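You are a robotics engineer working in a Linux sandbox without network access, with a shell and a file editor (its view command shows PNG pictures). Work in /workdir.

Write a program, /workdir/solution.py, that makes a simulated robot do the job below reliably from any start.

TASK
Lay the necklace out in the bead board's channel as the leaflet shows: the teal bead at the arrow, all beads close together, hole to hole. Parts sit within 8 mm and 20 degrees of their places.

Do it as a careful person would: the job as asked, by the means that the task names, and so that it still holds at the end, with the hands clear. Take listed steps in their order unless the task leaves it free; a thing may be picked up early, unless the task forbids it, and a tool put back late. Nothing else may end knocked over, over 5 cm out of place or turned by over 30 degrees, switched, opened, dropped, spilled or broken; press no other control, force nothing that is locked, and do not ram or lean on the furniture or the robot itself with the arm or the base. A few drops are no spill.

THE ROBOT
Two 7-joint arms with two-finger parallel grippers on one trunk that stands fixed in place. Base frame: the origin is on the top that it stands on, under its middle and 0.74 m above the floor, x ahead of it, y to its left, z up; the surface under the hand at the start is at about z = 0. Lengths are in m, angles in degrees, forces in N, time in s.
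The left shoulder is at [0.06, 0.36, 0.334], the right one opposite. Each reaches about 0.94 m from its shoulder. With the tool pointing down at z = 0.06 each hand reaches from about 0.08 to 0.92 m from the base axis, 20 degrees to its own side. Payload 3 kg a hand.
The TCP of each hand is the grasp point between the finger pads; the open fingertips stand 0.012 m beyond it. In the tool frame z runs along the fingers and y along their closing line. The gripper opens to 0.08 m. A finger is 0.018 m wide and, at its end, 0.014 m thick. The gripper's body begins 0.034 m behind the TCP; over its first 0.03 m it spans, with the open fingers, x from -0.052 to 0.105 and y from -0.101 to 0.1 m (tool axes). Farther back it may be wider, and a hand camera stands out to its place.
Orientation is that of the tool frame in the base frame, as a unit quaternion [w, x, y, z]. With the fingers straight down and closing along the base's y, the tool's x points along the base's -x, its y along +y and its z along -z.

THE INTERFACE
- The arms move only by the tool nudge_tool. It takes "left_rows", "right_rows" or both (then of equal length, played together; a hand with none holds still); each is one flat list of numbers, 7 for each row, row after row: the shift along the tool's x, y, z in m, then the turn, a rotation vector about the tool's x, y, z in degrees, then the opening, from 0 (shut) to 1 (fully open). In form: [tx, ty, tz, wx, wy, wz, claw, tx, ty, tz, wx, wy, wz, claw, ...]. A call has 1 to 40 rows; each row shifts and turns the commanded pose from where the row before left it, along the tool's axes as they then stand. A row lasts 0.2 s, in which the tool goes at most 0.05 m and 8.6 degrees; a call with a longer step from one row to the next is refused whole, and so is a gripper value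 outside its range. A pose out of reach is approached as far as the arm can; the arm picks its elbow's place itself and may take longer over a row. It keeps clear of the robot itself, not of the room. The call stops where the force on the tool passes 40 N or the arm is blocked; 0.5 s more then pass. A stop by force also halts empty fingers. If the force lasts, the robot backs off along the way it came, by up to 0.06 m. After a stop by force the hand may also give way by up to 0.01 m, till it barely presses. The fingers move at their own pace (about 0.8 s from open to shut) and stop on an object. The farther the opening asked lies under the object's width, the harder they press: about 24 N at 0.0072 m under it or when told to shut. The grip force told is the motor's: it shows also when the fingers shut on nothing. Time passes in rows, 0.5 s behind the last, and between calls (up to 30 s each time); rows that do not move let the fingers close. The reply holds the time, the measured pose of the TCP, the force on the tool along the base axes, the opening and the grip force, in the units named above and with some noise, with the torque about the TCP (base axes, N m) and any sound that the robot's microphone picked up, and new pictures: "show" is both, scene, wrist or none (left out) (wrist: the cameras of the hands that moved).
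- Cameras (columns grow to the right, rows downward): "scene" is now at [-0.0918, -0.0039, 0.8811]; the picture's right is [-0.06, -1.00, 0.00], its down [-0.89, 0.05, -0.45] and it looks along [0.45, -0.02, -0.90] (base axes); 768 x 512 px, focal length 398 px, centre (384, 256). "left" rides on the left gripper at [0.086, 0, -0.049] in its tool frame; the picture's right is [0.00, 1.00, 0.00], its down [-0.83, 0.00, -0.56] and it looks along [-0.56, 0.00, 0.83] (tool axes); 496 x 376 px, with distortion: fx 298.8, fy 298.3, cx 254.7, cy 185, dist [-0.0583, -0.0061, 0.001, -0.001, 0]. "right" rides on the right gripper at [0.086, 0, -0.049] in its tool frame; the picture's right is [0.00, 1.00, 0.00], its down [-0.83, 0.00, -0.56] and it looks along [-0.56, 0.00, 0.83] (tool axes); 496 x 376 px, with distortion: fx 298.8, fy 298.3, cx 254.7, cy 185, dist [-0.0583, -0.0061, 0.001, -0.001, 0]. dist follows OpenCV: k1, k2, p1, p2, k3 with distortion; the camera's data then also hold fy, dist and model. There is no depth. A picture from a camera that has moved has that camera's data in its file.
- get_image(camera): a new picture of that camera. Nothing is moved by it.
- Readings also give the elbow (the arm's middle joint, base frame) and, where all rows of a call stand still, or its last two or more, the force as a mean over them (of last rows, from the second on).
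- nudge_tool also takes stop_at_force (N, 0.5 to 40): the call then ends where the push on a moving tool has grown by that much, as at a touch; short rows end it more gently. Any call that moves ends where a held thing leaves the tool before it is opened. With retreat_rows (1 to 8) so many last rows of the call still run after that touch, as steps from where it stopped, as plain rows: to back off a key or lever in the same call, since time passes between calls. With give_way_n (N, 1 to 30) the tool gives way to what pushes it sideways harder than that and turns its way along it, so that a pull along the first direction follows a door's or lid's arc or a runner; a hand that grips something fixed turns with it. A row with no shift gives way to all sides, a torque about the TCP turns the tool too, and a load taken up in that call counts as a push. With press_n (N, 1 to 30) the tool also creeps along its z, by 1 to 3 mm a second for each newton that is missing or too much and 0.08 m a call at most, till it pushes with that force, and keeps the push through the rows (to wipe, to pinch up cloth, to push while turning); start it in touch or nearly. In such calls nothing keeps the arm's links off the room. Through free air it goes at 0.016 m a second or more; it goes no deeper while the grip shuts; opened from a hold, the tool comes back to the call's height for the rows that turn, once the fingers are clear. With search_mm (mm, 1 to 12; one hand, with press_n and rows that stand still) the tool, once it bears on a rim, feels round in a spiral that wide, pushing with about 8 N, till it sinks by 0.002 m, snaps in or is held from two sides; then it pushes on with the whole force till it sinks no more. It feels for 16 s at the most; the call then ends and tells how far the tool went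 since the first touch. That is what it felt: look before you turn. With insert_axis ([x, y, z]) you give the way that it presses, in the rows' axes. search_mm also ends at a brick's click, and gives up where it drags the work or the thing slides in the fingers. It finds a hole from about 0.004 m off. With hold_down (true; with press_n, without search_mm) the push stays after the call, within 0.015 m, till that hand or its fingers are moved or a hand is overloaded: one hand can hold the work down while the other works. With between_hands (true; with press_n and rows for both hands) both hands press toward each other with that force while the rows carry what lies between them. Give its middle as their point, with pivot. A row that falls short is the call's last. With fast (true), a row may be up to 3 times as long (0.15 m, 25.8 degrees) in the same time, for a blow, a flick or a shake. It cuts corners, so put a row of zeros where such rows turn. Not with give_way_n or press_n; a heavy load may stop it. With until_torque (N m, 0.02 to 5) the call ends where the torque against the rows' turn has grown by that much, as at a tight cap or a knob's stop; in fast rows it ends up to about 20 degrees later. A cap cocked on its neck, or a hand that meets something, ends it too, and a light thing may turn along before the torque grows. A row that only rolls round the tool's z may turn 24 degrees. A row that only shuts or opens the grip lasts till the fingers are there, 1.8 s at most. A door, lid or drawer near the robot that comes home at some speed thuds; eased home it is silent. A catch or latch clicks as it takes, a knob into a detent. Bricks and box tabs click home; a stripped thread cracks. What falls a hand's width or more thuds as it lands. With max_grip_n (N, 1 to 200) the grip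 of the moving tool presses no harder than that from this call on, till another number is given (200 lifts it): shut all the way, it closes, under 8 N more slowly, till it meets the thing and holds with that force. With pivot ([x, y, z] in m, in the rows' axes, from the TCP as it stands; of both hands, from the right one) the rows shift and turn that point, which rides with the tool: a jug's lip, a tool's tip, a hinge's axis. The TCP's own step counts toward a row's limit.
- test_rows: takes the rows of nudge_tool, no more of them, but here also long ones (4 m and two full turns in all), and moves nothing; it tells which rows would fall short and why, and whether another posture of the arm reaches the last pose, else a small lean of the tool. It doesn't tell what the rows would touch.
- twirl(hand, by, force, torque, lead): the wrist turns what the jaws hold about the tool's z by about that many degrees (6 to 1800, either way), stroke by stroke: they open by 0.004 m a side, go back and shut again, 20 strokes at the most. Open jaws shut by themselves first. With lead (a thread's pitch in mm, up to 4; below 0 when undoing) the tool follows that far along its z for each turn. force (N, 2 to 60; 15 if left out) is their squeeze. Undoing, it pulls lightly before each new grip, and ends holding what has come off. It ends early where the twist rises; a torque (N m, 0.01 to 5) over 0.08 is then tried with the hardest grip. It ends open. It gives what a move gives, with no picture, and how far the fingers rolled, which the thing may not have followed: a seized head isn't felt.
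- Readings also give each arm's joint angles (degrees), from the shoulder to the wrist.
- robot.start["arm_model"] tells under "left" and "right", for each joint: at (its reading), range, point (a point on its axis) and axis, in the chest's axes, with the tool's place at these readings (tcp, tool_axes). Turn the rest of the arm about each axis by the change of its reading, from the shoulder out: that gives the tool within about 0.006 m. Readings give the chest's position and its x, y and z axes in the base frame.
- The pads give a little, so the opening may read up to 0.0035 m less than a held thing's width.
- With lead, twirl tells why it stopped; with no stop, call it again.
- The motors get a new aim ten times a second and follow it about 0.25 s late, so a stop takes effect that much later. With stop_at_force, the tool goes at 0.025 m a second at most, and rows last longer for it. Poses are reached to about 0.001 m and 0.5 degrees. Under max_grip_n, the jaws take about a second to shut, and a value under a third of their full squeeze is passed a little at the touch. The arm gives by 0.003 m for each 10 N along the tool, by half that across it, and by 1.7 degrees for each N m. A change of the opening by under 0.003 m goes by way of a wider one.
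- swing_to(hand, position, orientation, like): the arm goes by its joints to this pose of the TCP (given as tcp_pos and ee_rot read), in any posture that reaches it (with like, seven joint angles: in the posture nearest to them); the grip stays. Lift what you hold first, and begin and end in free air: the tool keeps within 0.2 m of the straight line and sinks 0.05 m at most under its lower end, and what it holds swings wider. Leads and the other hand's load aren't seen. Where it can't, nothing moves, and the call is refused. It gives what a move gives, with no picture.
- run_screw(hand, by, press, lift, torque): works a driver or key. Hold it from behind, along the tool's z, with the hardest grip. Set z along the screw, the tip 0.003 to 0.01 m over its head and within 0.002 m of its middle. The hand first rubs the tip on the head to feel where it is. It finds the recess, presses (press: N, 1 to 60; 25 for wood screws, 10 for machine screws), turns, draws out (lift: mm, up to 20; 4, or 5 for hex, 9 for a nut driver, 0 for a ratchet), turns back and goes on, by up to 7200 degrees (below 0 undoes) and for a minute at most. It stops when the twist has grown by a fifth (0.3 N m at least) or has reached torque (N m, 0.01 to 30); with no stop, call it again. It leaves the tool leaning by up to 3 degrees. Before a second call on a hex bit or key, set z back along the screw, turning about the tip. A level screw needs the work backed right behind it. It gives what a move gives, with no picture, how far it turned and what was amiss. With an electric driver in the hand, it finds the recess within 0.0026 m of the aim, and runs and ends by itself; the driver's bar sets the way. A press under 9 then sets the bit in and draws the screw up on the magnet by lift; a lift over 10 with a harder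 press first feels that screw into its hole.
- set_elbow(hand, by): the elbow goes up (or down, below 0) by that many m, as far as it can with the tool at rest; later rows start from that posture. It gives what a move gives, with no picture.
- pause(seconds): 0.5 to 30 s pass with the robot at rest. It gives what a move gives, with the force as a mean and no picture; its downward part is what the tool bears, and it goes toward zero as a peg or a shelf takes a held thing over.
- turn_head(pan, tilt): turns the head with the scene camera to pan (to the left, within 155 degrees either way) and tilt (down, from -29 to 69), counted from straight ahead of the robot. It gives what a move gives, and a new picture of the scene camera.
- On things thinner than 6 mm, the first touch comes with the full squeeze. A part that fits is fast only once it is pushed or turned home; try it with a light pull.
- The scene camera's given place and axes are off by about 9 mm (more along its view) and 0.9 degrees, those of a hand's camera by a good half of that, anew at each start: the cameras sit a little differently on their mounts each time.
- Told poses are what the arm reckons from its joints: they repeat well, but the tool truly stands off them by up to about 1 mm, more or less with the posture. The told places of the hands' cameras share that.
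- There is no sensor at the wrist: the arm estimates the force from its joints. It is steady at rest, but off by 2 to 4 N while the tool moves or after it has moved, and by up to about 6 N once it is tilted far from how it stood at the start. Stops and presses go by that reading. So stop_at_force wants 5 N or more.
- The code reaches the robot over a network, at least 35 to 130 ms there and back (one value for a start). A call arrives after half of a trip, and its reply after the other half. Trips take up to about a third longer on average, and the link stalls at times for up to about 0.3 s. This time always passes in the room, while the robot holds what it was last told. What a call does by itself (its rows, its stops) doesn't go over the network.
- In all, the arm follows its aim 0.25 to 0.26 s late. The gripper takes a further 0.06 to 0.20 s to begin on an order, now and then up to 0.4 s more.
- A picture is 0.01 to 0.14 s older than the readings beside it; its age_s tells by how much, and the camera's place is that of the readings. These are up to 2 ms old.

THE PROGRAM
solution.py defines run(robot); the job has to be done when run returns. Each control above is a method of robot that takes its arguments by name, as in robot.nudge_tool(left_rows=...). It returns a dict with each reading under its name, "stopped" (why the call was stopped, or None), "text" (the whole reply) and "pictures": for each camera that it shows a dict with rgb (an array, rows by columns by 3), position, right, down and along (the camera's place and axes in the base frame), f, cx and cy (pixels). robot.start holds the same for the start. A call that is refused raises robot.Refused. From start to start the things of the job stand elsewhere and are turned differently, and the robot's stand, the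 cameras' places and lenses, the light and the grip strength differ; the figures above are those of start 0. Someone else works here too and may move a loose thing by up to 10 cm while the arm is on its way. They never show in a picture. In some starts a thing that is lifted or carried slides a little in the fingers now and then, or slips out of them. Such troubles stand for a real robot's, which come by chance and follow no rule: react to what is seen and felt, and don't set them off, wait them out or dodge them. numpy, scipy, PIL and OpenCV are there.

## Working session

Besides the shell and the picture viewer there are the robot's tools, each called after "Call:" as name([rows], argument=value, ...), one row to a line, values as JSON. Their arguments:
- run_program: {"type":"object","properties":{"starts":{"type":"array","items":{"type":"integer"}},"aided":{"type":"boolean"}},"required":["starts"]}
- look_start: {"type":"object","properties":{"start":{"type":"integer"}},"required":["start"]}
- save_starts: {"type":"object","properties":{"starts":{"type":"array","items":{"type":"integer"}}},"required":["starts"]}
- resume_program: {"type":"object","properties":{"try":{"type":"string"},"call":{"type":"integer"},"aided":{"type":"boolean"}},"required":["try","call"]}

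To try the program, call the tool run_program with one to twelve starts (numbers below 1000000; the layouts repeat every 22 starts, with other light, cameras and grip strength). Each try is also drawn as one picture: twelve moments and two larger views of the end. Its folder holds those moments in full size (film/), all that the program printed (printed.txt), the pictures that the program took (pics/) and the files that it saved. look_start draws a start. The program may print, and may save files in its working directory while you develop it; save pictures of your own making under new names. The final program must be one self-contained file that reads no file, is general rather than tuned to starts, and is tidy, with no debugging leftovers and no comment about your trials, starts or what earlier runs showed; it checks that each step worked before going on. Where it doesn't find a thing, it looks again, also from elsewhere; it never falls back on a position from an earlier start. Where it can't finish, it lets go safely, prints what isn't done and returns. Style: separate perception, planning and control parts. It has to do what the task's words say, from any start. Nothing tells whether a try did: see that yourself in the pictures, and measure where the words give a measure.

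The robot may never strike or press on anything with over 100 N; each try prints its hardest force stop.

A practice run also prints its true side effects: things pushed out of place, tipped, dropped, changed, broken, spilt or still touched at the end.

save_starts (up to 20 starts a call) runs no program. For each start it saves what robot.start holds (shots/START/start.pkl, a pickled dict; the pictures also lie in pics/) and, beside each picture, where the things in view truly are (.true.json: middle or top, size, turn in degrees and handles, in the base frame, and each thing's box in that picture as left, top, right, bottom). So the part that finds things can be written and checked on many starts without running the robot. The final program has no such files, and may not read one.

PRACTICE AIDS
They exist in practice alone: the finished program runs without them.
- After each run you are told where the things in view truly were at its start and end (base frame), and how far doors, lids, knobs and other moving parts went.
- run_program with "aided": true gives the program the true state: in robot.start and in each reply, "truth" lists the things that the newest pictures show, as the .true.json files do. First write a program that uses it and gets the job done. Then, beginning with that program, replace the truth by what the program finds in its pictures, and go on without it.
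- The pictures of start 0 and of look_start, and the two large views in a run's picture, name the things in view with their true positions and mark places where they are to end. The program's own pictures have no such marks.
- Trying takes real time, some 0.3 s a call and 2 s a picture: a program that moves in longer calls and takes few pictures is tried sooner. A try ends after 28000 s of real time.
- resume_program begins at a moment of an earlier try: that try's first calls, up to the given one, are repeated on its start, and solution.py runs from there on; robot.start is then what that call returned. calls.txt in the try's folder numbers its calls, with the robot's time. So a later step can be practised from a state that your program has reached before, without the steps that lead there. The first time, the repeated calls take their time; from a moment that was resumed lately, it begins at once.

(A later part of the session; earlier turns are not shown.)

```bash
cd /workdir; cat src/20_view.py src/30_board.py src/35_furniture.py
```

```text
# =============================================================================
# Perception: pictures
# =============================================================================

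@dataclass
class Camera:
    """What has been learnt about a camera: its mounting error and its colour cast."""
    mount: np.ndarray = field(default_factory=lambda: np.zeros(6))
    cast: np.ndarray = field(default_factory=lambda: np.ones(3, np.float32))


class View:
    """A picture with its camera's place; tool and opening tell where the fingers are in it."""

    def __init__(self, picture, camera, tool=None, opening=FULL_OPENING):
        self.rgb = np.asarray(picture["rgb"])[..., :3]
        self.camera, self.tool, self.opening = camera, tool, opening
        self.told_place = np.array(picture["position"], float)
        u, _, v = np.linalg.svd(np.array([picture[k] for k in ("right", "down", "along")], float).T)
        self.told_axes = u @ v
        self.focal = np.array([picture["f"], picture.get("fy", picture["f"])], float)
        self.centre = np.array([picture["cx"], picture["cy"]], float)
        self.dist = np.array(picture.get("dist", np.zeros(5)), float)
        self.size = np.array(self.rgb.shape[1::-1])

    @property
    def place(self):
        return self.told_place + self.told_axes @ self.camera.mount[:3]

    @property
    def axes(self):
        return self.told_axes @ cv2.Rodrigues(self.camera.mount[3:])[0]

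    @property
    def colours(self):
        """The picture without the camera's colour cast."""
        return self.rgb.astype(np.float32) / self.camera.cast

    def _distortion(self, x, y):
        k1, k2, p1, p2, k3 = self.dist
        r = np.minimum(x * x + y * y, 2.5)
        return (1 + r * (k1 + r * (k2 + r * k3)),
                2 * p1 * x * y + p2 * (r + 2 * x * x), p1 * (r + 2 * y * y) + 2 * p2 * x * y)

    def project(self, points):
        local = (points - self.place) @ self.axes
        depth = np.maximum(local[..., 2], 1e-3)
        x, y = local[..., 0] / depth, local[..., 1] / depth
        gain, dx, dy = self._distortion(x, y)
        return np.stack([x * gain + dx, y * gain + dy], -1) * self.focal + self.centre

    def rays(self, pixels):
        seen = (np.asarray(pixels, float) - self.centre) / self.focal
        x, y = seen[..., 0], seen[..., 1]
        for _ in range(6):
            gain, dx, dy = self._distortion(x, y)
            x, y = (seen[..., 0] - dx) / gain, (seen[..., 1] - dy) / gain
        return unit(np.stack([x, y, np.ones_like(x)], -1) @ self.axes.T)

    def at_height(self, pixels, z):
        rays = self.rays(pixels)
        return self.place + rays * ((z - self.place[2]) / np.minimum(rays[..., 2:], -0.05))

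    def free_pixels(self):
        """1 where the picture isn't covered by the hand's own fingers."""
        mask = np.ones(self.rgb.shape[:2], np.uint8)
        if self.tool is not None:
            for side in (-1, 1):
                corners = [[x, side * (self.opening / 2 + y), z]
                           for x in (-0.0095, 0.0095) for z, thick in ((0.0125, 0.015), (-0.034, 0.028))
                           for y in (-0.0003, thick)]
                pixels = self.project(np.array(corners) @ self.tool.R.T + self.tool.p)
                cv2.fillConvexPoly(mask, cv2.convexHull(np.round(pixels).astype(np.int32)), 0)
        return mask

    def resample(self, points, image=None):
        """The picture at a grid of points, and where it has anything to tell."""
        pixels = self.project(points).astype(np.float32)
        image = self.colours if image is None else image
        values = cv2.remap(image, pixels, None, cv2.INTER_CUBIC, borderMode=cv2.BORDER_REPLICATE)
        valid = cv2.remap(self.free_pixels(), pixels, None, cv2.INTER_NEAREST)
        return np.maximum(values, 0), valid > 0

    def sees(self, point, margin=0):
        pixel = self.project(point)
        if (pixel < margin).any() or (pixel > self.size - 1 - margin).any():
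            return False
        return bool(self.free_pixels()[int(pixel[1]), int(pixel[0])])


class Plan:
    """A square grid on a level plane, to look at pictures as if from straight above."""

    def __init__(self, low, high, step):
        self.low, self.step = np.array(low, float), step
        self.x, self.y = np.meshgrid(np.arange(low[0], high[0], step), np.arange(low[1], high[1], step))

    def points(self, z):
        return np.stack([self.x, self.y, np.full_like(self.x, z)], -1)

    def position(self, column, row):
        return self.low + self.step * np.array([column, row], float)


def shades(rgb):
    """Log brightness, redness and yellowness; shade changes only the first."""
    logs = np.log(np.asarray(rgb, np.float32) + 12.0)
    red, green, blue = logs[..., 0], logs[..., 1], logs[..., 2]
    return np.stack([(red + green + blue) / 3, red - green, (red + green) / 2 - blue], -1)


def best_rectangle(evidence, plan, template, yaws, height):
    """The frame in which template(local xy) best matches the evidence, and its score."""
    ticks = np.arange(-round(0.25 / plan.step), round(0.25 / plan.step) + 1) * plan.step
    grid = np.stack(np.meshgrid(ticks, ticks), -1)

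    def match(yaw):
        kernel = template(grid @ turn([0, 0, yaw])[:2, :2]).astype(np.float32)
        scores = cv2.filter2D(evidence.astype(np.float32), -1, kernel, borderType=cv2.BORDER_CONSTANT)
        _, score, _, cell = cv2.minMaxLoc(scores)
        return Frame(np.append(plan.position(*cell), height), float(yaw)), score

    rough, _ = max(map(match, yaws), key=lambda found: found[1])
    return max(map(match, rough.yaw + np.arange(-2, 2.1, 0.5)), key=lambda found: found[1])


def contrast(inner, outer):
    """A template that gives 1 where the evidence is 1 on inner and -1 on outer."""
    return (inner / inner.sum() - outer / outer.sum()) / 2

# =============================================================================
# Perception: the bead board, and the cameras' mounts
# =============================================================================

def greyness(tone):
    """1 for grey and white, -1 for wood."""
    return np.clip((0.28 - tone[..., 2]) / 0.1, -1, 1)


def plan_evidence(views, plan, height, judge):
    """What judge makes of the shades on a level plane, as a mean over the views; 0 where unseen."""
    votes, voters = 0.0, 0.0
    for view in views:
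        rgb, valid = view.resample(plan.points(height), cv2.GaussianBlur(view.colours, (0, 0), 0.8))
        votes, voters = votes + judge(shades(rgb)) * valid, voters + valid
    return votes / np.maximum(voters, 1)


def spot_board(view):
    """The board's rough place: a grey rectangle in wood, with a white arrow.  None if unseen."""
    def template(local):
        distance = box_distance(local, MAT_HALF)
        return contrast((distance < 0) & (distance > -0.03), (distance > 0) & (distance < 0.016))

    plan = Plan((0.0, -0.42), (0.62, 0.42), 0.004)
    evidence = plan_evidence([view], plan, MAT_HEIGHT, greyness)
    mat, score = best_rectangle(evidence, plan, template, np.arange(0, 180, 4), MAT_HEIGHT)
    if score < 0.6:
        return None
    light = cv2.GaussianBlur(view.colours.min(2), (0, 0), 1.0)
    spots = ARROW.mean(0) + 0.003 * np.stack(np.meshgrid([-1, 0, 1], [-1, 0, 1]), -1)
    choices = [Frame(mat.origin, wrap(mat.yaw + half_turn)) for half_turn in (0, 180)]
    return max(choices, key=lambda frame: view.resample(frame.to_world(spots), light)[0].max())


def light_marks(view, board):
    """The board coordinates of the small light marks on and around the mat."""
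    plan = Plan((-0.11, -0.10), (0.11, 0.125), 0.0005)
    grey, valid = view.resample(board.to_world(plan.points(0.0)), view.colours.min(2))
    grey = cv2.GaussianBlur(grey, (0, 0), 1.0)
    ground = cv2.medianBlur(np.clip(grey, 0, 255).astype(np.uint8), 15).astype(np.float32)
    excess = (grey - ground) / (ground + 10) * cv2.erode(valid.astype(np.uint8), np.ones((9, 9)))
    count, labels, stats, _ = cv2.connectedComponentsWithStats((excess > 0.055).astype(np.uint8))
    marks = []
    for label in range(1, count):
        left, top, width, height, area = stats[label]
        if 10 <= area <= 130 and 6 <= max(width, height) <= 28:
            window = np.s_[top:top + height, left:left + width]
            weight = (excess[window] - 0.04) * (labels[window] == label)
            marks.append([np.average(plan.x[window], weights=weight),
                          np.average(plan.y[window], weights=weight)])
    return np.array(marks).reshape(-1, 2)


def match_ticks(view, board, slack):
    """The ticks seen, and their pixels, if the board is within slack of its supposed place."""
    marks = light_marks(view, board)
    if len(marks) < 5:
        return np.zeros((0, 2)), np.zeros((0, 2))
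    tree = cKDTree(marks)
    shifts = (marks[:, None] - TICKS).reshape(-1, 2)
    shifts = np.vstack([[0.0, 0.0], shifts[np.linalg.norm(shifts, axis=1) < slack]])
    twists = (-3, -1.5, 0, 1.5, 3) if slack > 0.005 else (0,)
    guesses = np.concatenate([TICKS @ turn([0, 0, a])[:2, :2].T + shifts[:, None] for a in twists])
    guess = guesses[np.exp(-(tree.query(guesses)[0] / 0.0016) ** 2).sum(1).argmax()]
    near, nearest = np.zeros(len(TICKS), bool), None
    for tolerance in (0.0025, 0.0018, 0.0012):
        distance, nearest = tree.query(guess)
        near = distance < tolerance
        if near.sum() < 5:
            return np.zeros((0, 2)), np.zeros((0, 2))
        ticks, seen = TICKS[near] @ [1, 1j], marks[nearest[near]] @ [1, 1j]
        similar = np.polyval(np.polyfit(ticks, seen, 1), TICKS @ [1, 1j])
        guess = np.column_stack([similar.real, similar.imag])
    return TICKS[near], view.project(board.to_world(marks[nearest[near]]))


def calibrate(views, board):
    """Fit the camera's mount and the board's place to the ticks in several views of one hand.

    Returns the board's frame, or None if the views don't agree with the pattern.
    """
    camera = views[0].camera

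    def misfit(values, matches):
        camera.mount = values[4:]
        frame = Frame(values[:3], np.degrees(values[3]))
        errors = [(view.project(frame.to_world(ticks)) - pixels).ravel()
                  for view, (ticks, pixels) in zip(views, matches)]
        prior = np.r_[(values[2] - MAT_HEIGHT) / 0.001, values[4:7] / 0.02, values[7:] / 0.03]
        return np.concatenate(errors + [prior])

    values = np.r_[board.origin, np.radians(board.yaw), camera.mount]
    for slack in (0.03, 0.012, 0.003):
        matches = [match_ticks(view, board, slack) for view in views]
        matches = [(ticks, pixels) if len(ticks) >= 14 else (ticks[:0], pixels[:0]) for ticks, pixels in matches]
        fit = least_squares(misfit, values, args=(matches,), x_scale=0.001, loss="soft_l1", f_scale=0.5)
        values = fit.x
        camera.mount, board = values[4:], Frame(values[:3], np.degrees(values[3]))
    enough = sum(len(ticks) > 0 for ticks, _ in matches) >= 3
    if enough and np.median(np.abs(fit.fun)) < 0.6:
        return board
    camera.mount = np.zeros(6)
    return None


def refit_board(view, board, slack=0.003):
    """The board's frame as this view's ticks tell it; None if they aren't about where they were."""
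    ticks, pixels = match_ticks(view, board, slack)
    if len(ticks) < 6:
        return None

    def misfit(change):
        frame = Frame(board.origin + np.append(change[:2], 0.0), board.yaw + np.degrees(change[2]))
        return np.append((view.project(frame.to_world(ticks)) - pixels).ravel(), change[2] / 0.003)

    change = least_squares(misfit, np.zeros(3), x_scale=0.001, loss="soft_l1", f_scale=0.5).x
    return Frame(board.origin + np.append(change[:2], 0.0), board.yaw + np.degrees(change[2]))


def learn_cast(view, board):
    """Take the mat's grey for the camera's neutral colour."""
    grey, valid = view.resample(board.to_world(Plan((-0.05, -0.03), (0.05, 0.08), 0.004).points(0.0)),
                                view.rgb.astype(np.float32))
    colour = np.median(grey[valid], axis=0)
    view.camera.cast = (colour / colour.mean()).astype(np.float32)



# =============================================================================
# Perception: the leaflet and the trays
# =============================================================================

def spot_leaflet(views, board):
    """The middle of the standing leaflet's foot, its x pointing to the back.  None if unseen."""
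    def template(local):
        back, aside = local[..., 0], np.abs(local[..., 1]) - LEAFLET_HALF_WIDTH
        sheet = (back > 0) & (back < 0.04) & (aside < 0)
        return contrast(sheet, (back > -0.02) & (back < 0.04) & (aside < 0.03) & ~sheet)

    plan = Plan((0.3, -0.6), (0.72, 0.6), 0.004)
    evidence = plan_evidence(views, plan, 0.0, greyness)
    evidence[box_distance(board.to_local(plan.points(0.0))[..., :2], BOARD_HALF) < 0.005] = -1
    foot, score = best_rectangle(evidence, plan, template, np.arange(-32, 33, 4), 0.0)
    return foot if score > 0.4 else None


def spot_trays(views):
    """The places of the reddish trays."""
    def template(local):
        distance = box_distance(local, TRAY_HALF)
        return contrast((distance < 0) & (distance > -0.02), (distance > 0) & (distance < 0.01))

    def redness(tone):
        return np.clip((tone[..., 1] - 0.35 * tone[..., 2] - 0.08) / 0.06, -1, 1)

    plan = Plan((0.0, -0.62), (0.62, 0.62), 0.002)
    evidence = plan_evidence(views, plan, TRAY_HEIGHT, redness)
    trays = []
    while len(trays) < 3:
        tray, score = best_rectangle(evidence, plan, template, np.arange(0, 180, 5), TRAY_HEIGHT)
        if score < 0.5:
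            break
        trays.append(tray)
        evidence[box_distance(tray.to_local(plan.points(0.0))[..., :2], TRAY_HALF) < 0] = -1
    return trays
```

```bash
cd /workdir; cat src/40_fit.py src/50_routes.py
```

```text
# =============================================================================
# Perception: one bead, from close by
# =============================================================================
# Points of a picture are complex numbers here, and so are edges: an edge's
# angle is twice that of its normal, so that it doesn't matter which side is darker.

RIM_WEIGHT, HOLE_WEIGHT, FACE_WEIGHT = 0.7, 0.2, 0.2


def edge_field(rgb, valid, blur, floor):
    """The edges of a picture, each measured against the others around it."""
    tone = cv2.GaussianBlur(shades(rgb + 12.0) * np.float32([1.0, 1.6, 1.0]), (0, 0), blur)
    slope = np.gradient(tone, axis=1) + 1j * np.gradient(tone, axis=0)
    power = (np.abs(slope) ** 2).sum(2) * blur ** 2
    usable = cv2.erode(valid.astype(np.uint8), np.ones((int(3 * blur) | 1,) * 2))
    around = cv2.GaussianBlur(power * usable, (0, 0), 3 * blur)
    return (usable * blur ** 2 * (slope ** 2).sum(2) / (power + around + floor ** 2)).astype(np.complex64)


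@lru_cache(maxsize=None)
def bead_shapes(kind, distance):
    """A bead's looks for each whole angle between its hole and the line of sight.

    Gives points with the edges expected there (outline, rim of the end face,
    ribs), and points of the end face (the hole first, then smooth ones).
    """
    around = np.exp(2j * np.pi * np.arange(48) / 48)
    normals = np.exp(2j * np.pi * np.arange(180) / 180)
    along = np.linspace(-1, 1, 11)[:, None]
    narrowing = kind.radius ** 2 - kind.face ** 2
    radii = np.sqrt(kind.radius ** 2 - narrowing * along ** 2)
    flat = np.r_[0, around[::6] * (kind.face + HOLE_RADIUS) / 2]
    points, edges, faces = [], [], []
    for angle in np.radians(np.arange(91)):
        def nearness(x, ring):
            return x * np.cos(angle) - ring.real * np.sin(angle)

        def seen(x, ring):
            return (x * np.sin(angle) + ring.real * np.cos(angle) + 1j * ring.imag) / (1 - nearness(x, ring) / distance)

        cloud = seen(along * kind.half, radii * around)
        support = (cloud.reshape(-1, 1) * normals.conj()).real.max(0)
        reach = support / np.maximum((around[:, None] * normals.conj()).real, 1e-6)

        rim = cloud[-1, ::2]
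        tangent = np.roll(rim, -1) - np.roll(rim, 1)
        inside = (support - (rim[:, None] * normals.conj()).real).min(1)
        facing = np.clip((np.cos(angle) - kind.half / distance) / 0.2, 0, 1)
        weight = facing * np.clip(inside / 0.001, 0, 1) * np.abs(tangent) / (0.5 * kind.radius)

        ribs = np.s_[2:-1:2, ::3]
        front = nearness(along * narrowing / kind.half, radii * around)[ribs].ravel().argsort()[-24:]
        rib_ways = np.gradient(cloud, axis=0)[ribs].ravel()[front]

        points.append(np.r_[around * reach.min(1), rim, cloud[ribs].ravel()[front]])
        edges.append(np.r_[normals[reach.argmin(1)] ** 2 / 48,
                           -np.exp(2j * np.angle(tangent)) * weight * RIM_WEIGHT / 24,
                           -np.exp(2j * np.angle(rib_ways)) * kind.ribs / 24])
        faces.append(seen(kind.half, flat))
    return np.array(points), np.array(edges), np.array(faces)


class Sight:
    """A view's close-up around a point, on a plane square to the line of sight."""
    STEP = 0.00025

    def __init__(self, view, point, reach):
        self.eye, self.point = view.place, point
        self.distance = np.linalg.norm(point - self.eye)
        self.ray = (point - self.eye) / self.distance
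        right = unit(np.cross(view.axes[:, 1], self.ray))
        down = np.cross(self.ray, right)
        self.basis = right + 1j * down
        self.half = int(reach / self.STEP)
        ticks = np.arange(-self.half, self.half + 1) * self.STEP
        self.rgb, self.valid = view.resample(point + ticks[None, :, None] * right + ticks[:, None, None] * down)
        blur = max(1.5, 0.9 * self.distance / view.focal[0] / self.STEP)
        self.edges = edge_field(self.rgb, self.valid, blur, 0.02)
        self.holes = self._dark_dots(blur)

    def _dark_dots(self, blur):
        light = cv2.GaussianBlur(np.log(self.rgb.max(2) + 12.0), (0, 0), max(blur, 2.0))
        ring = 0.0022 / self.STEP * np.exp(2j * np.pi * np.arange(10) / 10)
        around = np.sort([np.roll(light, (round(z.imag), round(z.real)), (0, 1)) for z in ring], axis=0)[1]
        return np.tanh(np.maximum(around - light, 0) / 0.15) * self.valid

    def flatten(self, points):
        offset = points - self.point
        return offset @ self.basis / (1 + offset @ self.ray / self.distance)

    def direction(self, spot):
        return unit(self.point + (spot * self.basis.conj()).real - self.eye)

    def read(self, image, spots):
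        last = 2 * self.half
        return image[np.clip(spots.imag / self.STEP + self.half + 0.5, 0, last).astype(int),
                     np.clip(spots.real / self.STEP + self.half + 0.5, 0, last).astype(int)]

    def match(self, kind, axes, spots, scale=1.0):
        """How well a bead fits, for each of the axes (rows) with its middle at each of the spots (columns)."""
        points, edges, faces = bead_shapes(kind, round(max(self.distance, 0.06) / 0.02) * 0.02)
        facing = -axes @ self.ray
        angle = np.round(np.degrees(np.arccos(np.minimum(np.abs(facing), 1)))).astype(int)
        twist = np.exp(1j * np.angle(axes @ self.basis * np.where(facing < 0, -1, 1)))[:, None]

        def placed(shape):
            return (shape[angle] * twist)[:, None] * np.reshape(scale, (-1, 1)) + spots[:, None]

        outline = np.einsum("asp,ap->as", self.read(self.edges, placed(points)), (edges[angle] * twist ** 2).conj())
        face = placed(faces)
        end = HOLE_WEIGHT * self.read(self.holes, face[..., 0]) - FACE_WEIGHT * np.abs(self.read(self.edges, face[..., 1:])).mean(2)
        return outline.real + end * np.clip((np.abs(facing[:, None]) - 0.15) / 0.25, 0, 1)

    def roundest_spot(self, kind, slack):
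        """Where, within slack, a round thing of the bead's size is."""
        spots = square_spots(slack, 0.0008)
        spots = spots[np.abs(spots) <= slack]
        around = np.exp(2j * np.pi * np.arange(32) / 32)
        radii = np.linspace(0.96 * min(kind.radius, kind.half), 1.02 * np.hypot(kind.half, kind.face), 6)
        found = self.read(self.edges, spots[:, None, None] + around[:, None] * radii)
        return spots[(found * around.conj()[:, None] ** 2).real.max(2).mean(1).argmax()]


def square_spots(reach, step):
    ticks = np.arange(-round(reach / step), round(reach / step) + 1) * step
    return (ticks + 1j * ticks[:, None]).ravel()


def spread_axes(count):
    """Unit vectors spread evenly over the upper half of a sphere."""
    height = (np.arange(count) + 0.5) / count
    flat = np.sqrt(1 - height ** 2) * np.exp(2.399963j * np.arange(count))
    return np.column_stack([flat.real, flat.imag, height])


def meeting_point(eyes, directions, guess, pull=1e-3):
    """The point nearest to all lines of sight; the guess settles what they leave open."""
    across = [np.eye(3) - np.outer(d, d) for d in directions]
    return np.linalg.solve(sum(across) + pull * np.eye(3), sum(a @ e for a, e in zip(across, eyes)) + pull * guess)


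Fit = namedtuple("Fit", "centre axis score margin")


def fit_bead(views, kind, guess, slack, axes=spread_axes(500)):
    """Fit the bead's outline, end face and hole to views of it.

    The score is the mean match; the margin is its lead over any clearly other axis.
    """
    size = np.hypot(kind.half, kind.face) + 0.005
    sights = [Sight(view, guess, size + slack) for view in views]
    eyes = [sight.eye for sight in sights]
    tables, spots = [], []
    for sight in sights:
        spots.append(sight.roundest_spot(kind, slack) + square_spots(0.0018, 0.0006))
        tables.append(sight.match(kind, axes, spots[-1]))
    total = np.mean([table.max(1) for table in tables], axis=0)
    best = total.argmax()
    axis = axes[best]
    margin = total[best] - total[line_angle(axes, axis) > 25].max(initial=0.0)
    lines = [sight.direction(spot[table[best].argmax()]) for sight, spot, table in zip(sights, spots, tables)]
    centre = meeting_point(eyes, lines, guess)

    cube = np.stack(np.meshgrid(*[np.arange(-2, 3)] * 3), -1).reshape(-1, 3)
    if len(views) == 1:
        cube = cube - np.outer(cube @ lines[0], lines[0])
    score = 0.0
    for step, swing in ((0.0005, 0.06), (0.00025, 0.03)):
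        first = unit(np.cross(axis, [0.3, 0.5, 0.8]))
        tips = square_spots(2 * swing, swing)[:, None]
        near_axes = unit(axis + tips.real * first + tips.imag * np.cross(axis, first))
        centres = centre + cube * step
        table = np.mean([sight.match(kind, near_axes, sight.flatten(centres),
                                     sight.distance / np.linalg.norm(centres - sight.eye, axis=1))
                         for sight in sights], axis=0)
        score = table.max()
        weight = np.exp((table - score) / 0.008)
        axis, centre = unit(weight.sum(1) @ near_axes), weight.sum(0) @ centres / weight.sum()
    return Fit(centre, axis, score, margin)


# =============================================================================
# Planning: room for the hand, reach and routes
# =============================================================================

def balls(xs, ys, zs, radius):
    return np.column_stack(combinations(xs, ys, zs, [radius]))


# The hand as balls (x, y, z, radius) in the tool frame; a finger's y counts from its pad.
FINGER = np.vstack([
    balls(np.linspace(-1, 1, 5) * FINGER_HALF_WIDTH, [0.0, 0.007, FINGER_THICKNESS], [FINGER_TIP], 0.0005),
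    balls(np.linspace(-1, 1, 3) * FINGER_HALF_WIDTH, [0.0, 0.015], [0.003], 0.0005),
    balls([-0.0095, 0.0095], [0.0, 0.019], [-0.008], 0.001),
    balls([-0.0105, 0.0105], [0.0, 0.025], [-0.022], 0.001)])
BODY = np.vstack([
    balls([-0.016, 0.016], np.linspace(-0.094, 0.094, 13), [-0.042], 0.011),
    balls([-0.016, 0.016], np.linspace(-0.08, 0.08, 5), [-0.085], 0.024),
    balls([-0.047], [-0.011, 0.0, 0.011], [-0.046, -0.062], 0.007),
    balls([0.093], [-0.009, 0.009], [-0.052], 0.007),
    balls([0.080, 0.095], [0.0], [-0.064], 0.014),
    balls([0.0], [0.0], [-0.13], 0.055),
    balls([0.0], [0.0], [-0.21, -0.28], 0.075)])
SELF_MARGIN = 0.026    # the arm keeps this far from the robot's other parts
HELD_BEAD = balls([0.0], [0.0], [0.006], 0.018)


def hand_clearance(bench, poses, inner, outer, without=None, loaded=False):
    """The least room around the hand at each pose, while its opening is anywhere from inner to outer."""
    finger = np.tile(FINGER, (len(poses.p), 1, 1))
    finger[..., 1] += np.where(FINGER[:, 1] == 0, np.reshape(inner, (-1, 1)), np.reshape(outer, (-1, 1))) / 2
    rest = np.vstack([BODY, HELD_BEAD]) if loaded else BODY
    hand = np.concatenate([finger, finger * [1, -1, 1, 1], np.tile(rest, (len(poses.p), 1, 1))], axis=1)
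    points = hand[..., :3] @ poses.R.transpose(0, 2, 1) + poses.p[:, None]
    own = robot_distance(points[:, 2 * len(FINGER):][:, :len(BODY)]) - BODY[:, 3] - SELF_MARGIN
    return np.minimum((bench.clearance(points, without) - hand[..., 3]).min(1), own.min(1))


def to_polar(side, pose):
    """Radius and bearing about the shoulder, height, twist, and the lean as a rotation vector's x and y."""
    offset = pose.p - SHOULDERS[side]
    bearing = heading(offset)
    fingers = pose.R[..., 2]
    hinge = np.cross(-UP, fingers)
    lean = hinge / np.sinc(np.arccos(np.clip(-fingers[..., 2:], -1, 1)) / np.pi)
    upright = Rotation.from_rotvec(-lean).apply(np.array(pose.R[..., 0]))
    twist = wrap(heading(upright) - bearing - 180 - MID_TWIST[side]) + MID_TWIST[side]
    lean = (lean[..., 0] + 1j * lean[..., 1]) * np.exp(-1j * np.radians(bearing))
    return np.stack([np.hypot(offset[..., 0], offset[..., 1]), bearing, pose.p[..., 2], twist, lean.real, lean.imag], -1)


def from_polar(side, values):
    radius, bearing, height, twist, lean_x, lean_y = np.moveaxis(np.asarray(values, float), -1, 0)
    place = SHOULDERS[side] * [1, 1, 0] + level(bearing) * radius[..., None] + UP * height[..., None]
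    lean = level(bearing) * lean_x[..., None] + level(bearing + 90) * lean_y[..., None]
    return Pose(place, Rotation.from_rotvec(lean).as_matrix() @ tool_axes(twist + bearing + 180, 0.0))


def strain(side, poses):
    """How awkward poses are for an arm: about 0 well inside its reach, infinite outside."""
    fingers = poses.R[..., 2]
    wrist = poses.p - WRIST_BACK * fingers - SHOULDERS[side]
    outward = unit(wrist * [1, 1, 0])
    wrist = wrist - WRIST_OFFSET * unit(outward - fingers * (outward * fingers).sum(-1, keepdims=True))
    spare = np.minimum((wrist * outward).sum(-1) - WRIST_NEAREST, WRIST_FARTHEST - np.linalg.norm(wrist, axis=-1))
    twist = np.abs(to_polar(side, poses)[..., 3] - MID_TWIST[side]) / TWIST_RANGE
    return np.where((spare > 0) & (twist < 1), np.exp(-np.abs(spare) / 0.025) + twist ** 8, np.inf)


def steps_between(poses):
    """The shifts and turns, each in the tool's axes as they then stand, that lead from pose to pose."""
    before = poses.R[:-1].transpose(0, 2, 1)
    return np.hstack([np.einsum("nij,nj->ni", before, np.diff(poses.p, axis=0)),
                      np.degrees(Rotation.from_matrix(before @ poses.R[1:]).as_rotvec())])


def sweep(side, waypoints, step=0.04):
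    """Poses through the waypoints, a row apart, on arcs about the shoulder."""
    corners = [to_polar(side, pose) for pose in waypoints]
    values = [corners[0]]
    for first, second in zip(corners, corners[1:]):
        probe = steps_between(from_polar(side, np.linspace(first, second, 9)))
        rows = 8 * max(np.linalg.norm(probe[:, :3], axis=1).max() / step, np.linalg.norm(probe[:, 3:], axis=1).max() / 8.0)
        if rows > 1e-4:
            values.extend(np.linspace(first, second, int(np.ceil(rows)) + 1)[1:])
    return from_polar(side, values + values[-1:])


def drawn_in(side, pose):
    """The upright pose nearest to the shoulder on the same bearing."""
    values = to_polar(side, pose)
    return from_polar(side, [WRIST_NEAREST + WRIST_OFFSET + 0.01, *values[1:4], 0.0, 0.0])


CARRY_HEIGHT = 0.072


def routes(bench, side, start, goal, opening, held=None):
    """Lists of waypoints from start to goal that have room, the lowest and most direct first."""
    for height in (CARRY_HEIGHT, 0.10, 0.15, 0.22, 0.33):
        first, last = raised(start, height), raised(goal, height)
        for detour in ([], [drawn_in(side, first)], [drawn_in(side, last)], [drawn_in(side, first), drawn_in(side, last)]):
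            room = hand_clearance(bench, sweep(side, [first, *detour, last], 0.015), opening, opening, held, held is not None)
            if room.min() >= min(0.002, room[0], room[-1]) - 0.0005:
                yield [first, *detour, last, goal]


def rest_pose(side):
    return from_polar(side, [0.34, 0.0, 0.55, 0.0, 0.0, 0.0])


def aimed_pose(target, distance, yaw, pitch):
    """The pose whose camera has the target in the middle of its picture."""
    return pose_with(target, CAMERA_MOUNT + distance * CAMERA_SIGHT, tool_axes(yaw, pitch))
```

```bash
cd /workdir; cat src/55_moves.py src/70_control.py; cat dev/lib.py dev/shim.py dev/t5.py util.py
```

```text
# =============================================================================
# Planning: where to look from, how to take a bead and how to set it down
# =============================================================================

# hold: the bead's middle in the tool frame; width: what the pads close on;
# opening: that of the fingers on the way down; slot: None for a stop on the mat.
Move = namedtuple("Move", "side grasp release hold width opening slot")

PITCHES = (-34, -29, -23, -16, -8, 0, 8, 16, 25, 35, 44, 50, 54, 57)
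RELEASE_GAP, RELEASE_HEIGHT = 0.0025, 0.0004


def cheapest_first(cost, has_room, group):
    """Indices that have room, by rising cost and only the best of each group."""
    order = np.argsort(cost)[:np.isfinite(cost).sum()]
    taken = []
    for first in range(0, len(order), 300):
        part = order[first:first + 300]
        part = part[~np.isin(group[part], taken)]
        for index in part[has_room(part)]:
            if group[index] not in taken:
                taken.append(group[index])
                yield index


class Grasps:
    """Every way of taking a bead with the given yaws and pitches, and what speaks against each."""

    def __init__(self, bench, side, bead, yaws, pitches):
        self.bench, self.bead = bench, bead
        self.stance, aside, depth, gap = combinations(
            np.arange(len(yaws)), np.linspace(-0.005, 0.005, 5), (0.003, 0.0045, 0.006, 0.008), (0.006, 0.003))
        self.pitch = np.asarray(pitches, float)[self.stance]
        axes = tool_axes(np.asarray(yaws)[self.stance], self.pitch)
        self.hold = np.column_stack([aside, np.zeros_like(aside), FINGER_TIP - depth])
        self.poses = pose_with(bead.centre, self.hold, axes)
        self.axis = bead.axis @ axes
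        self.width = 2 * extent(bead.kind, self.axis[:, 1])
        self.opening = self.width + 2 * gap
        self.cost = (strain(side, self.poses) + (self.pitch / 25) ** 2 + 0.6 * (aside / 0.005) ** 2
                     + ((0.008 - depth) / 0.005) ** 2 + 0.5 * (gap < 0.005))

    def has_room(self, index):
        return hand_clearance(self.bench, self.poses.pick(index), self.width[index], self.opening[index], self.bead) > 0

    def can_release(self, index, poses):
        width = self.width[index]
        return hand_clearance(self.bench, poses, width - 0.0015, width + 2 * RELEASE_GAP, self.bead) > 0

    def move(self, side, index, release, slot):
        return Move(side, self.poses.pick(index), release, self.hold[index], self.width[index], self.opening[index], slot)


def direct_moves(bench, side, bead, slot):
    """Costs and moves, best first, that take the bead by its waist straight to its slot."""
    ends = np.array([bead.axis, -bead.axis])
    slopes = np.degrees(np.arcsin(ends[:, 2]))
    if abs(slopes[0]) > 35:
        return
    end, pitch = combinations([0, 1], PITCHES)
    grasps = Grasps(bench, side, bead, heading(ends)[end], pitch + slopes[end])
    index, facing = combinations(np.arange(len(grasps.cost)), [1, -1])
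    pitch = pitch[grasps.stance[index]]
    axes = tool_axes(heading(facing[:, None] * slot.outward(bench.board)), pitch)
    releases = pose_with(slot.centre(bench.board) + UP * RELEASE_HEIGHT, grasps.hold[index], axes)
    cost = grasps.cost[index] + strain(side, releases) + (pitch / 25) ** 2 + 0.6 * (facing < 0) * (slot.arc != 0)

    def has_room(part):
        return grasps.has_room(index[part]) & grasps.can_release(index[part], releases.pick(part))

    for best in cheapest_first(cost, has_room, grasps.stance[index] * 2 + (facing < 0)):
        yield cost[best], grasps.move(side, index[best], releases.pick(best), slot)


def upright_strain(side, point):
    """How awkward it is for an arm to work at a point with the fingers straight down."""
    yaw = heading(point - SHOULDERS[side]) + 180 + MID_TWIST[side]
    return np.minimum(strain(side, Pose(point, tool_axes(yaw, 0.0))), 4.0)


def stopovers(bench, bead, slot):
    """Free spots on the flat middle of the mat, and how awkward the way on from each is."""
    local = np.column_stack(combinations(np.linspace(-0.04, 0.04, 5), np.linspace(-0.03, 0.07, 6)))
    from_middle = np.hypot(local[:, 0], np.minimum(local[:, 1] - BEND_CENTRE, 0))
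    spots = bench.board.to_world(local)
    onward = np.min([upright_strain(side, spots) + upright_strain(side, slot.centre(bench.board)) for side in SIDES], axis=0)
    free = from_middle < 0.045
    for other in bench.beads:
        free &= np.linalg.norm((spots - other.centre)[:, :2], axis=1) > (0.01 if other is bead else 0.04)
    return spots[free], (onward + np.linalg.norm(local - [0.0, 0.02], axis=1) / 0.05)[free]


def stopover_moves(bench, side, bead, slot):
    """Costs and moves, best first, that take the bead any way they can and lay it on the mat."""
    yaws, pitches = combinations(heading(bead.axis) + np.arange(0, 360, 10), PITCHES)
    grasps = Grasps(bench, side, bead, yaws, pitches)
    askew = np.sin(2 * np.arcsin(np.minimum(np.abs(grasps.axis[:, 1]), 1))) ** 2
    pitches = np.array(PITCHES, float)
    rise = np.abs(grasps.axis @ tool_axes(0.0, pitches)[:, 2].T)
    unease = (np.degrees(np.arcsin(np.minimum(rise, 1))) / 20) ** 2 + (pitches / 30) ** 2
    cost = grasps.cost + 1.5 * askew + unease.min(1)
    spots, onward = stopovers(bench, bead, slot)
    spot, yaw, lean = combinations(np.arange(len(spots)), np.arange(0, 360, 20), np.arange(len(pitches)))
    axes = tool_axes(yaw, pitches[lean])

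    for best in islice(cheapest_first(cost, grasps.has_room, grasps.stance), 30):
        height = extent(bead.kind, rise[best, lean]) + RELEASE_HEIGHT
        releases = pose_with(spots[spot] + UP * height[:, None], grasps.hold[best], axes)
        sideways = (axes @ grasps.axis[best])[:, 1] ** 2
        extra = strain(side, releases) + onward[spot] + unease[best, lean] + 0.4 * sideways

        def has_room(part):
            return grasps.can_release(best, releases.pick(part))

        for chosen in islice(cheapest_first(extra, has_room, yaw // 60), 2):
            yield cost[best] - unease[best].min() + extra[chosen], grasps.move(side, best, releases.pick(chosen), None)


def plan_moves(bench, bead, slot, at_work):
    """Moves that bring the bead to its slot or a step nearer to it, best first."""
    for planner in (direct_moves, stopover_moves) if slot_is_free(bench, slot, bead) else (stopover_moves,):
        plans = merge(*[planner(bench, side, bead, slot) for side in SIDES],
                      key=lambda plan: plan[0] + 0.4 * (plan[1].side != at_work))
        for _, move in islice(plans, 8 if planner is direct_moves else 60):
            yield move


def in_the_way(bench, slot, bead):
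    """The loose beads that lie in a slot or too near for the fingers."""
    return [other for other in bench.beads if other is not bead and other.slot is None
            and np.linalg.norm(other.centre - slot.centre(bench.board)) < slot.kind.half + other.kind.half + 0.002]


def slot_is_free(bench, slot, bead):
    return not in_the_way(bench, slot, bead)


# =============================================================================
# Control
# =============================================================================

class Blocked(Exception):
    """An arm didn't get where it was to go."""


class Arm:
    """One arm: moves that are checked on arrival, the fingers and the hand's camera."""

    def __init__(self, robot, side):
        self.robot, self.side, self.camera = robot, side, Camera()
        self.readings = robot.start
        self.aim = self.pose
        self.claw = 1.0
        self.resting = False

    @property
    def pose(self):
        w, x, y, z = self.readings[self.side + "_ee_rot"]
        return Pose(np.array(self.readings[self.side + "_tcp_pos"], float), Rotation.from_quat([x, y, z, w]).as_matrix())

    @property
    def opening(self):
        return self.readings[self.side + "_opening"]

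    @property
    def contorted(self):
        joints = self.readings[self.side + "_joint angles"]
        return abs(joints[2]) > 65 or abs(joints[4]) > 110

    def look(self):
        picture = self.robot.get_image(camera=self.side)["pictures"][self.side]
        return View(picture, self.camera, self.pose, self.opening)

    def _rows(self, steps):
        return {self.side + "_rows": np.column_stack([steps, np.full(len(steps), self.claw)]).ravel().tolist()}

    def can_follow(self, waypoints):
        path = sweep(self.side, [self.aim, *waypoints])
        path = path.pick(np.unique(np.linspace(0, len(path.p) - 1, 41).round().astype(int)))
        try:
            return "every row is in reach" in self.robot.test_rows(**self._rows(steps_between(path)))["text"]
        except self.robot.Refused:
            return False

    def follow(self, waypoints, step=0.04, **options):
        """Go through the waypoints; raises Blocked unless the tool arrives."""
        self.resting = False
        for _ in range(2):
            path = sweep(self.side, [self.aim, *waypoints], step)
            for first in range(0, len(path.p) - 1, 40):
                part = path.pick(np.s_[first:first + 41])
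                self.readings = self.robot.nudge_tool(**self._rows(steps_between(part)), **options)
                self._arrive(part.pick(-1))
            if np.linalg.norm(self.pose.p - waypoints[-1].p) < 0.0007:
                break
            waypoints = waypoints[-1:]

    def _arrive(self, goal):
        """Keep track of the commanded pose, from which the next rows count."""
        miss, twist = self.pose.p - goal.p, turn_between(goal.R, self.pose.R)
        if self.readings["stopped"] or np.linalg.norm(miss) > 0.006 or np.linalg.norm(twist) > 3:
            self.aim = self.pose
            raise Blocked(self.readings["stopped"] or "the %s arm fell short" % self.side)
        self.aim = Pose(goal.p + 0.4 * miss, goal.R @ turn(0.4 * twist))

    def set_opening(self, opening):
        self.claw = min(opening / FULL_OPENING, 1.0)
        self.readings = self.robot.nudge_tool(**self._rows(np.zeros((1, 6))))

    def travel(self, bench, goal, held=None):
        """Go to the goal over everything on the bench."""
        for route in islice(routes(bench, self.side, self.aim, goal, self.opening, held), 4):
            if self.can_follow(route):
                return self.follow(route)
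        raise Blocked("the %s arm finds no way" % self.side)

    def rest(self, bench):
        """Go up out of the way, into a plain posture."""
        if self.resting:
            return
        goal = rest_pose(self.side)
        try:
            self.travel(bench, goal)
        except Blocked:
            self._back_out()
        if self.contorted or np.linalg.norm(self.pose.p - goal.p) > 0.01:
            x, y, z, w = Rotation.from_matrix(goal.R).as_quat().tolist()
            try:
                self.readings = self.robot.swing_to(hand=self.side, position=goal.p.tolist(),
                                                    orientation=[w, x, y, z], like=REST_JOINTS)
            except self.robot.Refused as refusal:
                raise Blocked(str(refusal)) from refusal
            self._arrive(goal)
        self.resting = True

    def _back_out(self):
        """Get the tool high above the bench, stretching a tightly folded arm first."""
        values = to_polar(self.side, raised(self.aim, CARRY_HEIGHT))
        stretched = from_polar(self.side, [max(values[0], 0.37), *values[1:]])
        for route in ([raised(self.aim, 0.36)], [stretched, raised(stretched, 0.36)], [raised(self.aim, 0.2)]):
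            if self.can_follow(route):
                return self.follow(route)
        raise Blocked("the %s arm is stuck" % self.side)
import sys,glob,os; sys.path.insert(0,'/workdir')
from util import *
for f in sorted(glob.glob('/workdir/src/*.py')): exec(compile(open(f).read(),f,'exec'))
def mkview(l,cams):
    h=l['hand']; st=l['state']
    if h=='scene': return View(l['pic'],cams[h])
    q=st[h+'_ee_rot']
    return View(l['pic'],cams[h],Pose(np.array(st[h+'_tcp_pos']),Rotation.from_quat([*q[1:],q[0]]).as_matrix()),st[h+'_opening'])
def calls(run):
    out=[]
    with open(f'/workdir/runs/{run}/calls.pkl','rb') as f:
        while True:
            try: c=pickle.load(f)
            except (EOFError,pickle.UnpicklingError): break
            out.append(c)
    return out
def pic(c,cam=None):
    P=c[2]['pictures']; p=P[cam or next(iter(P))]
    return dict(p,rgb=cv2.imdecode(p['rgb'],1))


# ---- development shim: logs every call
import pickle as _pickle, time as _time, builtins as _b, traceback as _tb
class _Logger:
    def __init__(s, robot):
        s._r = robot; s.start = robot.start; s.Refused = robot.Refused; s.f = open('calls.pkl', 'wb'); s.n = 0; s.t = 0; s.pics = 0
        s._put('start', {}, robot.start)
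    def _put(s, name, kw, r):
        if isinstance(r, dict):
            r = dict(r); s.t = r.get('time', s.t)
            r['pictures'] = {k: dict(p, rgb=cv2.imencode('.png', np.asarray(p['rgb']))[1]) for k, p in (r.get('pictures') or {}).items()}
        _pickle.dump((name, kw, r), s.f); s.f.flush()
    def __getattr__(s, name):
        def call(**kw):
            s.n += 1
            try: r = getattr(s._r, name)(**kw)
            except s._r.Refused as e:
                s._put(name, kw, 'REFUSED ' + str(e)); raise
            s._put(name, kw, r); s.reply = r
            return r
        return call
_LOG = open('log.txt', 'w')
def say(*a):
    with np.printoptions(precision=4, suppress=True):
        _b.print('[%d %.0f]' % (_R.n, _R.t), *a, file=_LOG, flush=True)
_inner = run
def run(robot):
    global _R
    _R = _Logger(robot)
    try: _inner(_R)
    except Exception:
        say(_tb.format_exc()); raise

def calibration_poses(side, board):
    bearing = heading(board.origin - SHOULDERS[side])
    return [aimed_pose(board.origin, distance, bearing + 180 + twist * SIDES[side], pitch)
            for distance, twist, pitch in ((0.33, 0, 34), (0.25, 70, 20), (0.25, -60, 20), (0.2, -140, 0))]

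def survey_poses(side):
    sign = SIDES[side]
    return [pose_with(np.array([x, y * sign, z]), CAMERA_MOUNT, tool_axes(180 + yaw * sign, 34.0))
            for x, y, z, yaw in ((0.24, 0.42, 0.35, 0), (0.44, 0.36, 0.39, 0), (0.40, 0.08, 0.39, -30), (0.18, 0.14, 0.35, -60))]

def run(robot):
    arms={s:Arm(robot,s) for s in SIDES}; T={}
    def note():
        for x in robot.reply.get('truth') or []: T[(x['name'],*x['centre'][:2])]=x
    scene=View(robot.start['pictures']['scene'],Camera()); board=spot_board(scene); learn_cast(scene,board)
    bench=Bench(board,spot_leaflet([scene],board))
    for a in arms.values(): a.rest(bench)
    robot.get_image(camera='scene'); note()
    views=[]
    for side,a in arms.items():
        V=[]
        for k,p in enumerate(calibration_poses(side,board)+survey_poses(side)):
            try: a.travel(bench,p); V.append(a.look()); note(); say(side,k,strain(side,p),a.readings[side+'_joint angles'],(a.pose.p-p.p)*1000)
            except Blocked as e: say('BLOCKED',side,k,e,strain(side,p),robot.reply['text'][-300:])
            if k==3:
                b=calibrate(V,spot_board(V[0])); learn_cast(V[0],b); say(b,a.camera); V=[]
        views+=V
        a.rest(bench)
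    say('trays',spot_trays(views),'leaflet',bench.leaflet,spot_leaflet(views,b))
    say('n',len(T))
    _pickle.dump(list(T.values()),open('truth.pkl','wb'))
    res=[]
    for x in T.values():
        c=np.array(x['centre'])
        if 'board' in x['name']: continue
        near=min(SIDES,key=lambda s:np.linalg.norm((c-SHOULDERS[s])[:2])); r=np.linalg.norm((c-SHOULDERS[near])[:2])
        if r>0.16 and np.hypot(*c[:2])>0.17: continue
        for side,a in arms.items():
            yaw,pitch=combinations(np.arange(0,360,20.),[-20,0,20,42.]); P=pose_with(c,np.array([0,0,0.008]),tool_axes(yaw,pitch))
            room=hand_clearance(bench,P,0.02,0.034); st=strain(side,P)
            hand=np.einsum('nij,kj->nki',P.R,BODY[:,:3])+P.p[:,None]; rd=(robot_distance(hand)-BODY[:,3]).min(1)
            idx=[i for i in np.argsort(-rd) if np.isfinite(st[i]) and rd[i]>-0.015 and rd[i]<0.045]
            if len(idx)>14: idx=[idx[int(k)] for k in np.linspace(0,len(idx)-1,14)]
            for i in idx:
                g=P.pick(i); ok=a.can_follow([raised(g,0.15),g])
                say('near',x['name'][:6],c,side,yaw[i],pitch[i],'rd %.3f'%rd[i],ok,'' if ok else robot.reply['text'][:330].replace('\n',' | '))
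                res.append((c,side,yaw[i],pitch[i],rd[i],ok))
    _pickle.dump(res,open('near.pkl','wb'))
import pickle, json, numpy as np, cv2
def load(s): return pickle.load(open(f'/workdir/shots/{s}/start.pkl','rb'))
def truth(s,c='scene'): return json.load(open(f'/workdir/shots/{s}/pics/000_{c}.true.json'))['things']
def save(n,im): cv2.imwrite('/workdir/v/'+n, im[...,::-1] if im.ndim==3 else im)
def grid(ims,n):
    ims=list(ims)
    while len(ims)%n: ims.append(ims[0]*0)
    return np.vstack([np.hstack(ims[i:i+n]) for i in range(0,len(ims),n)])
def up(im,f): return cv2.resize(im,None,fx=f,fy=f,interpolation=cv2.INTER_CUBIC)
from scipy.spatial.transform import Rotation as Rot
class Cam:
    def __init__(s,p,corr=None):
        s.rgb=p['rgb']; s.o=np.array(p['position'],float)
        M=np.array([p['right'],p['down'],p['along']],float).T
        u,_,v=np.linalg.svd(M); s.R=u@v
        if corr is not None:
            s.o=s.o+s.R@corr[:3]; s.R=s.R@Rot.from_rotvec(corr[3:6]).as_matrix()
        s.f=np.array([p['f'],p.get('fy',p['f'])]); s.c=np.array([p['cx'],p['cy']]); s.k=np.array(p.get('dist',[0]*5),float)
    def proj(s,P):
        X=(np.asarray(P)-s.o)@s.R; x=X[...,0]/X[...,2]; y=X[...,1]/X[...,2]
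        r=x*x+y*y; k=s.k; g=1+r*(k[0]+r*(k[1]+r*k[4]))
        return np.stack([x*g+2*k[2]*x*y+k[3]*(r+2*x*x),y*g+k[2]*(r+2*y*y)+2*k[3]*x*y],-1)*s.f+s.c
    def ray(s,uv):
        d=(np.asarray(uv,float)-s.c)/s.f; x,y=d[...,0],d[...,1]; k=s.k
        for i in range(10):
            r=x*x+y*y; g=1+r*(k[0]+r*(k[1]+r*k[4]))
            x,y=(d[...,0]-2*k[2]*x*y-k[3]*(r+2*x*x))/g,(d[...,1]-k[2]*(r+2*y*y)-2*k[3]*x*y)/g
        v=np.stack([x,y,np.ones_like(x)],-1)@s.R.T
        return v/np.linalg.norm(v,axis=-1,keepdims=True)
    def onz(s,uv,z):
        d=s.ray(uv); return s.o+d*((z-s.o[2])/d[...,2:])
    def sample(s,P):
        uv=s.proj(P).astype(np.float32)
        return cv2.remap(s.rgb,uv[...,0],uv[...,1],cv2.INTER_CUBIC)
```

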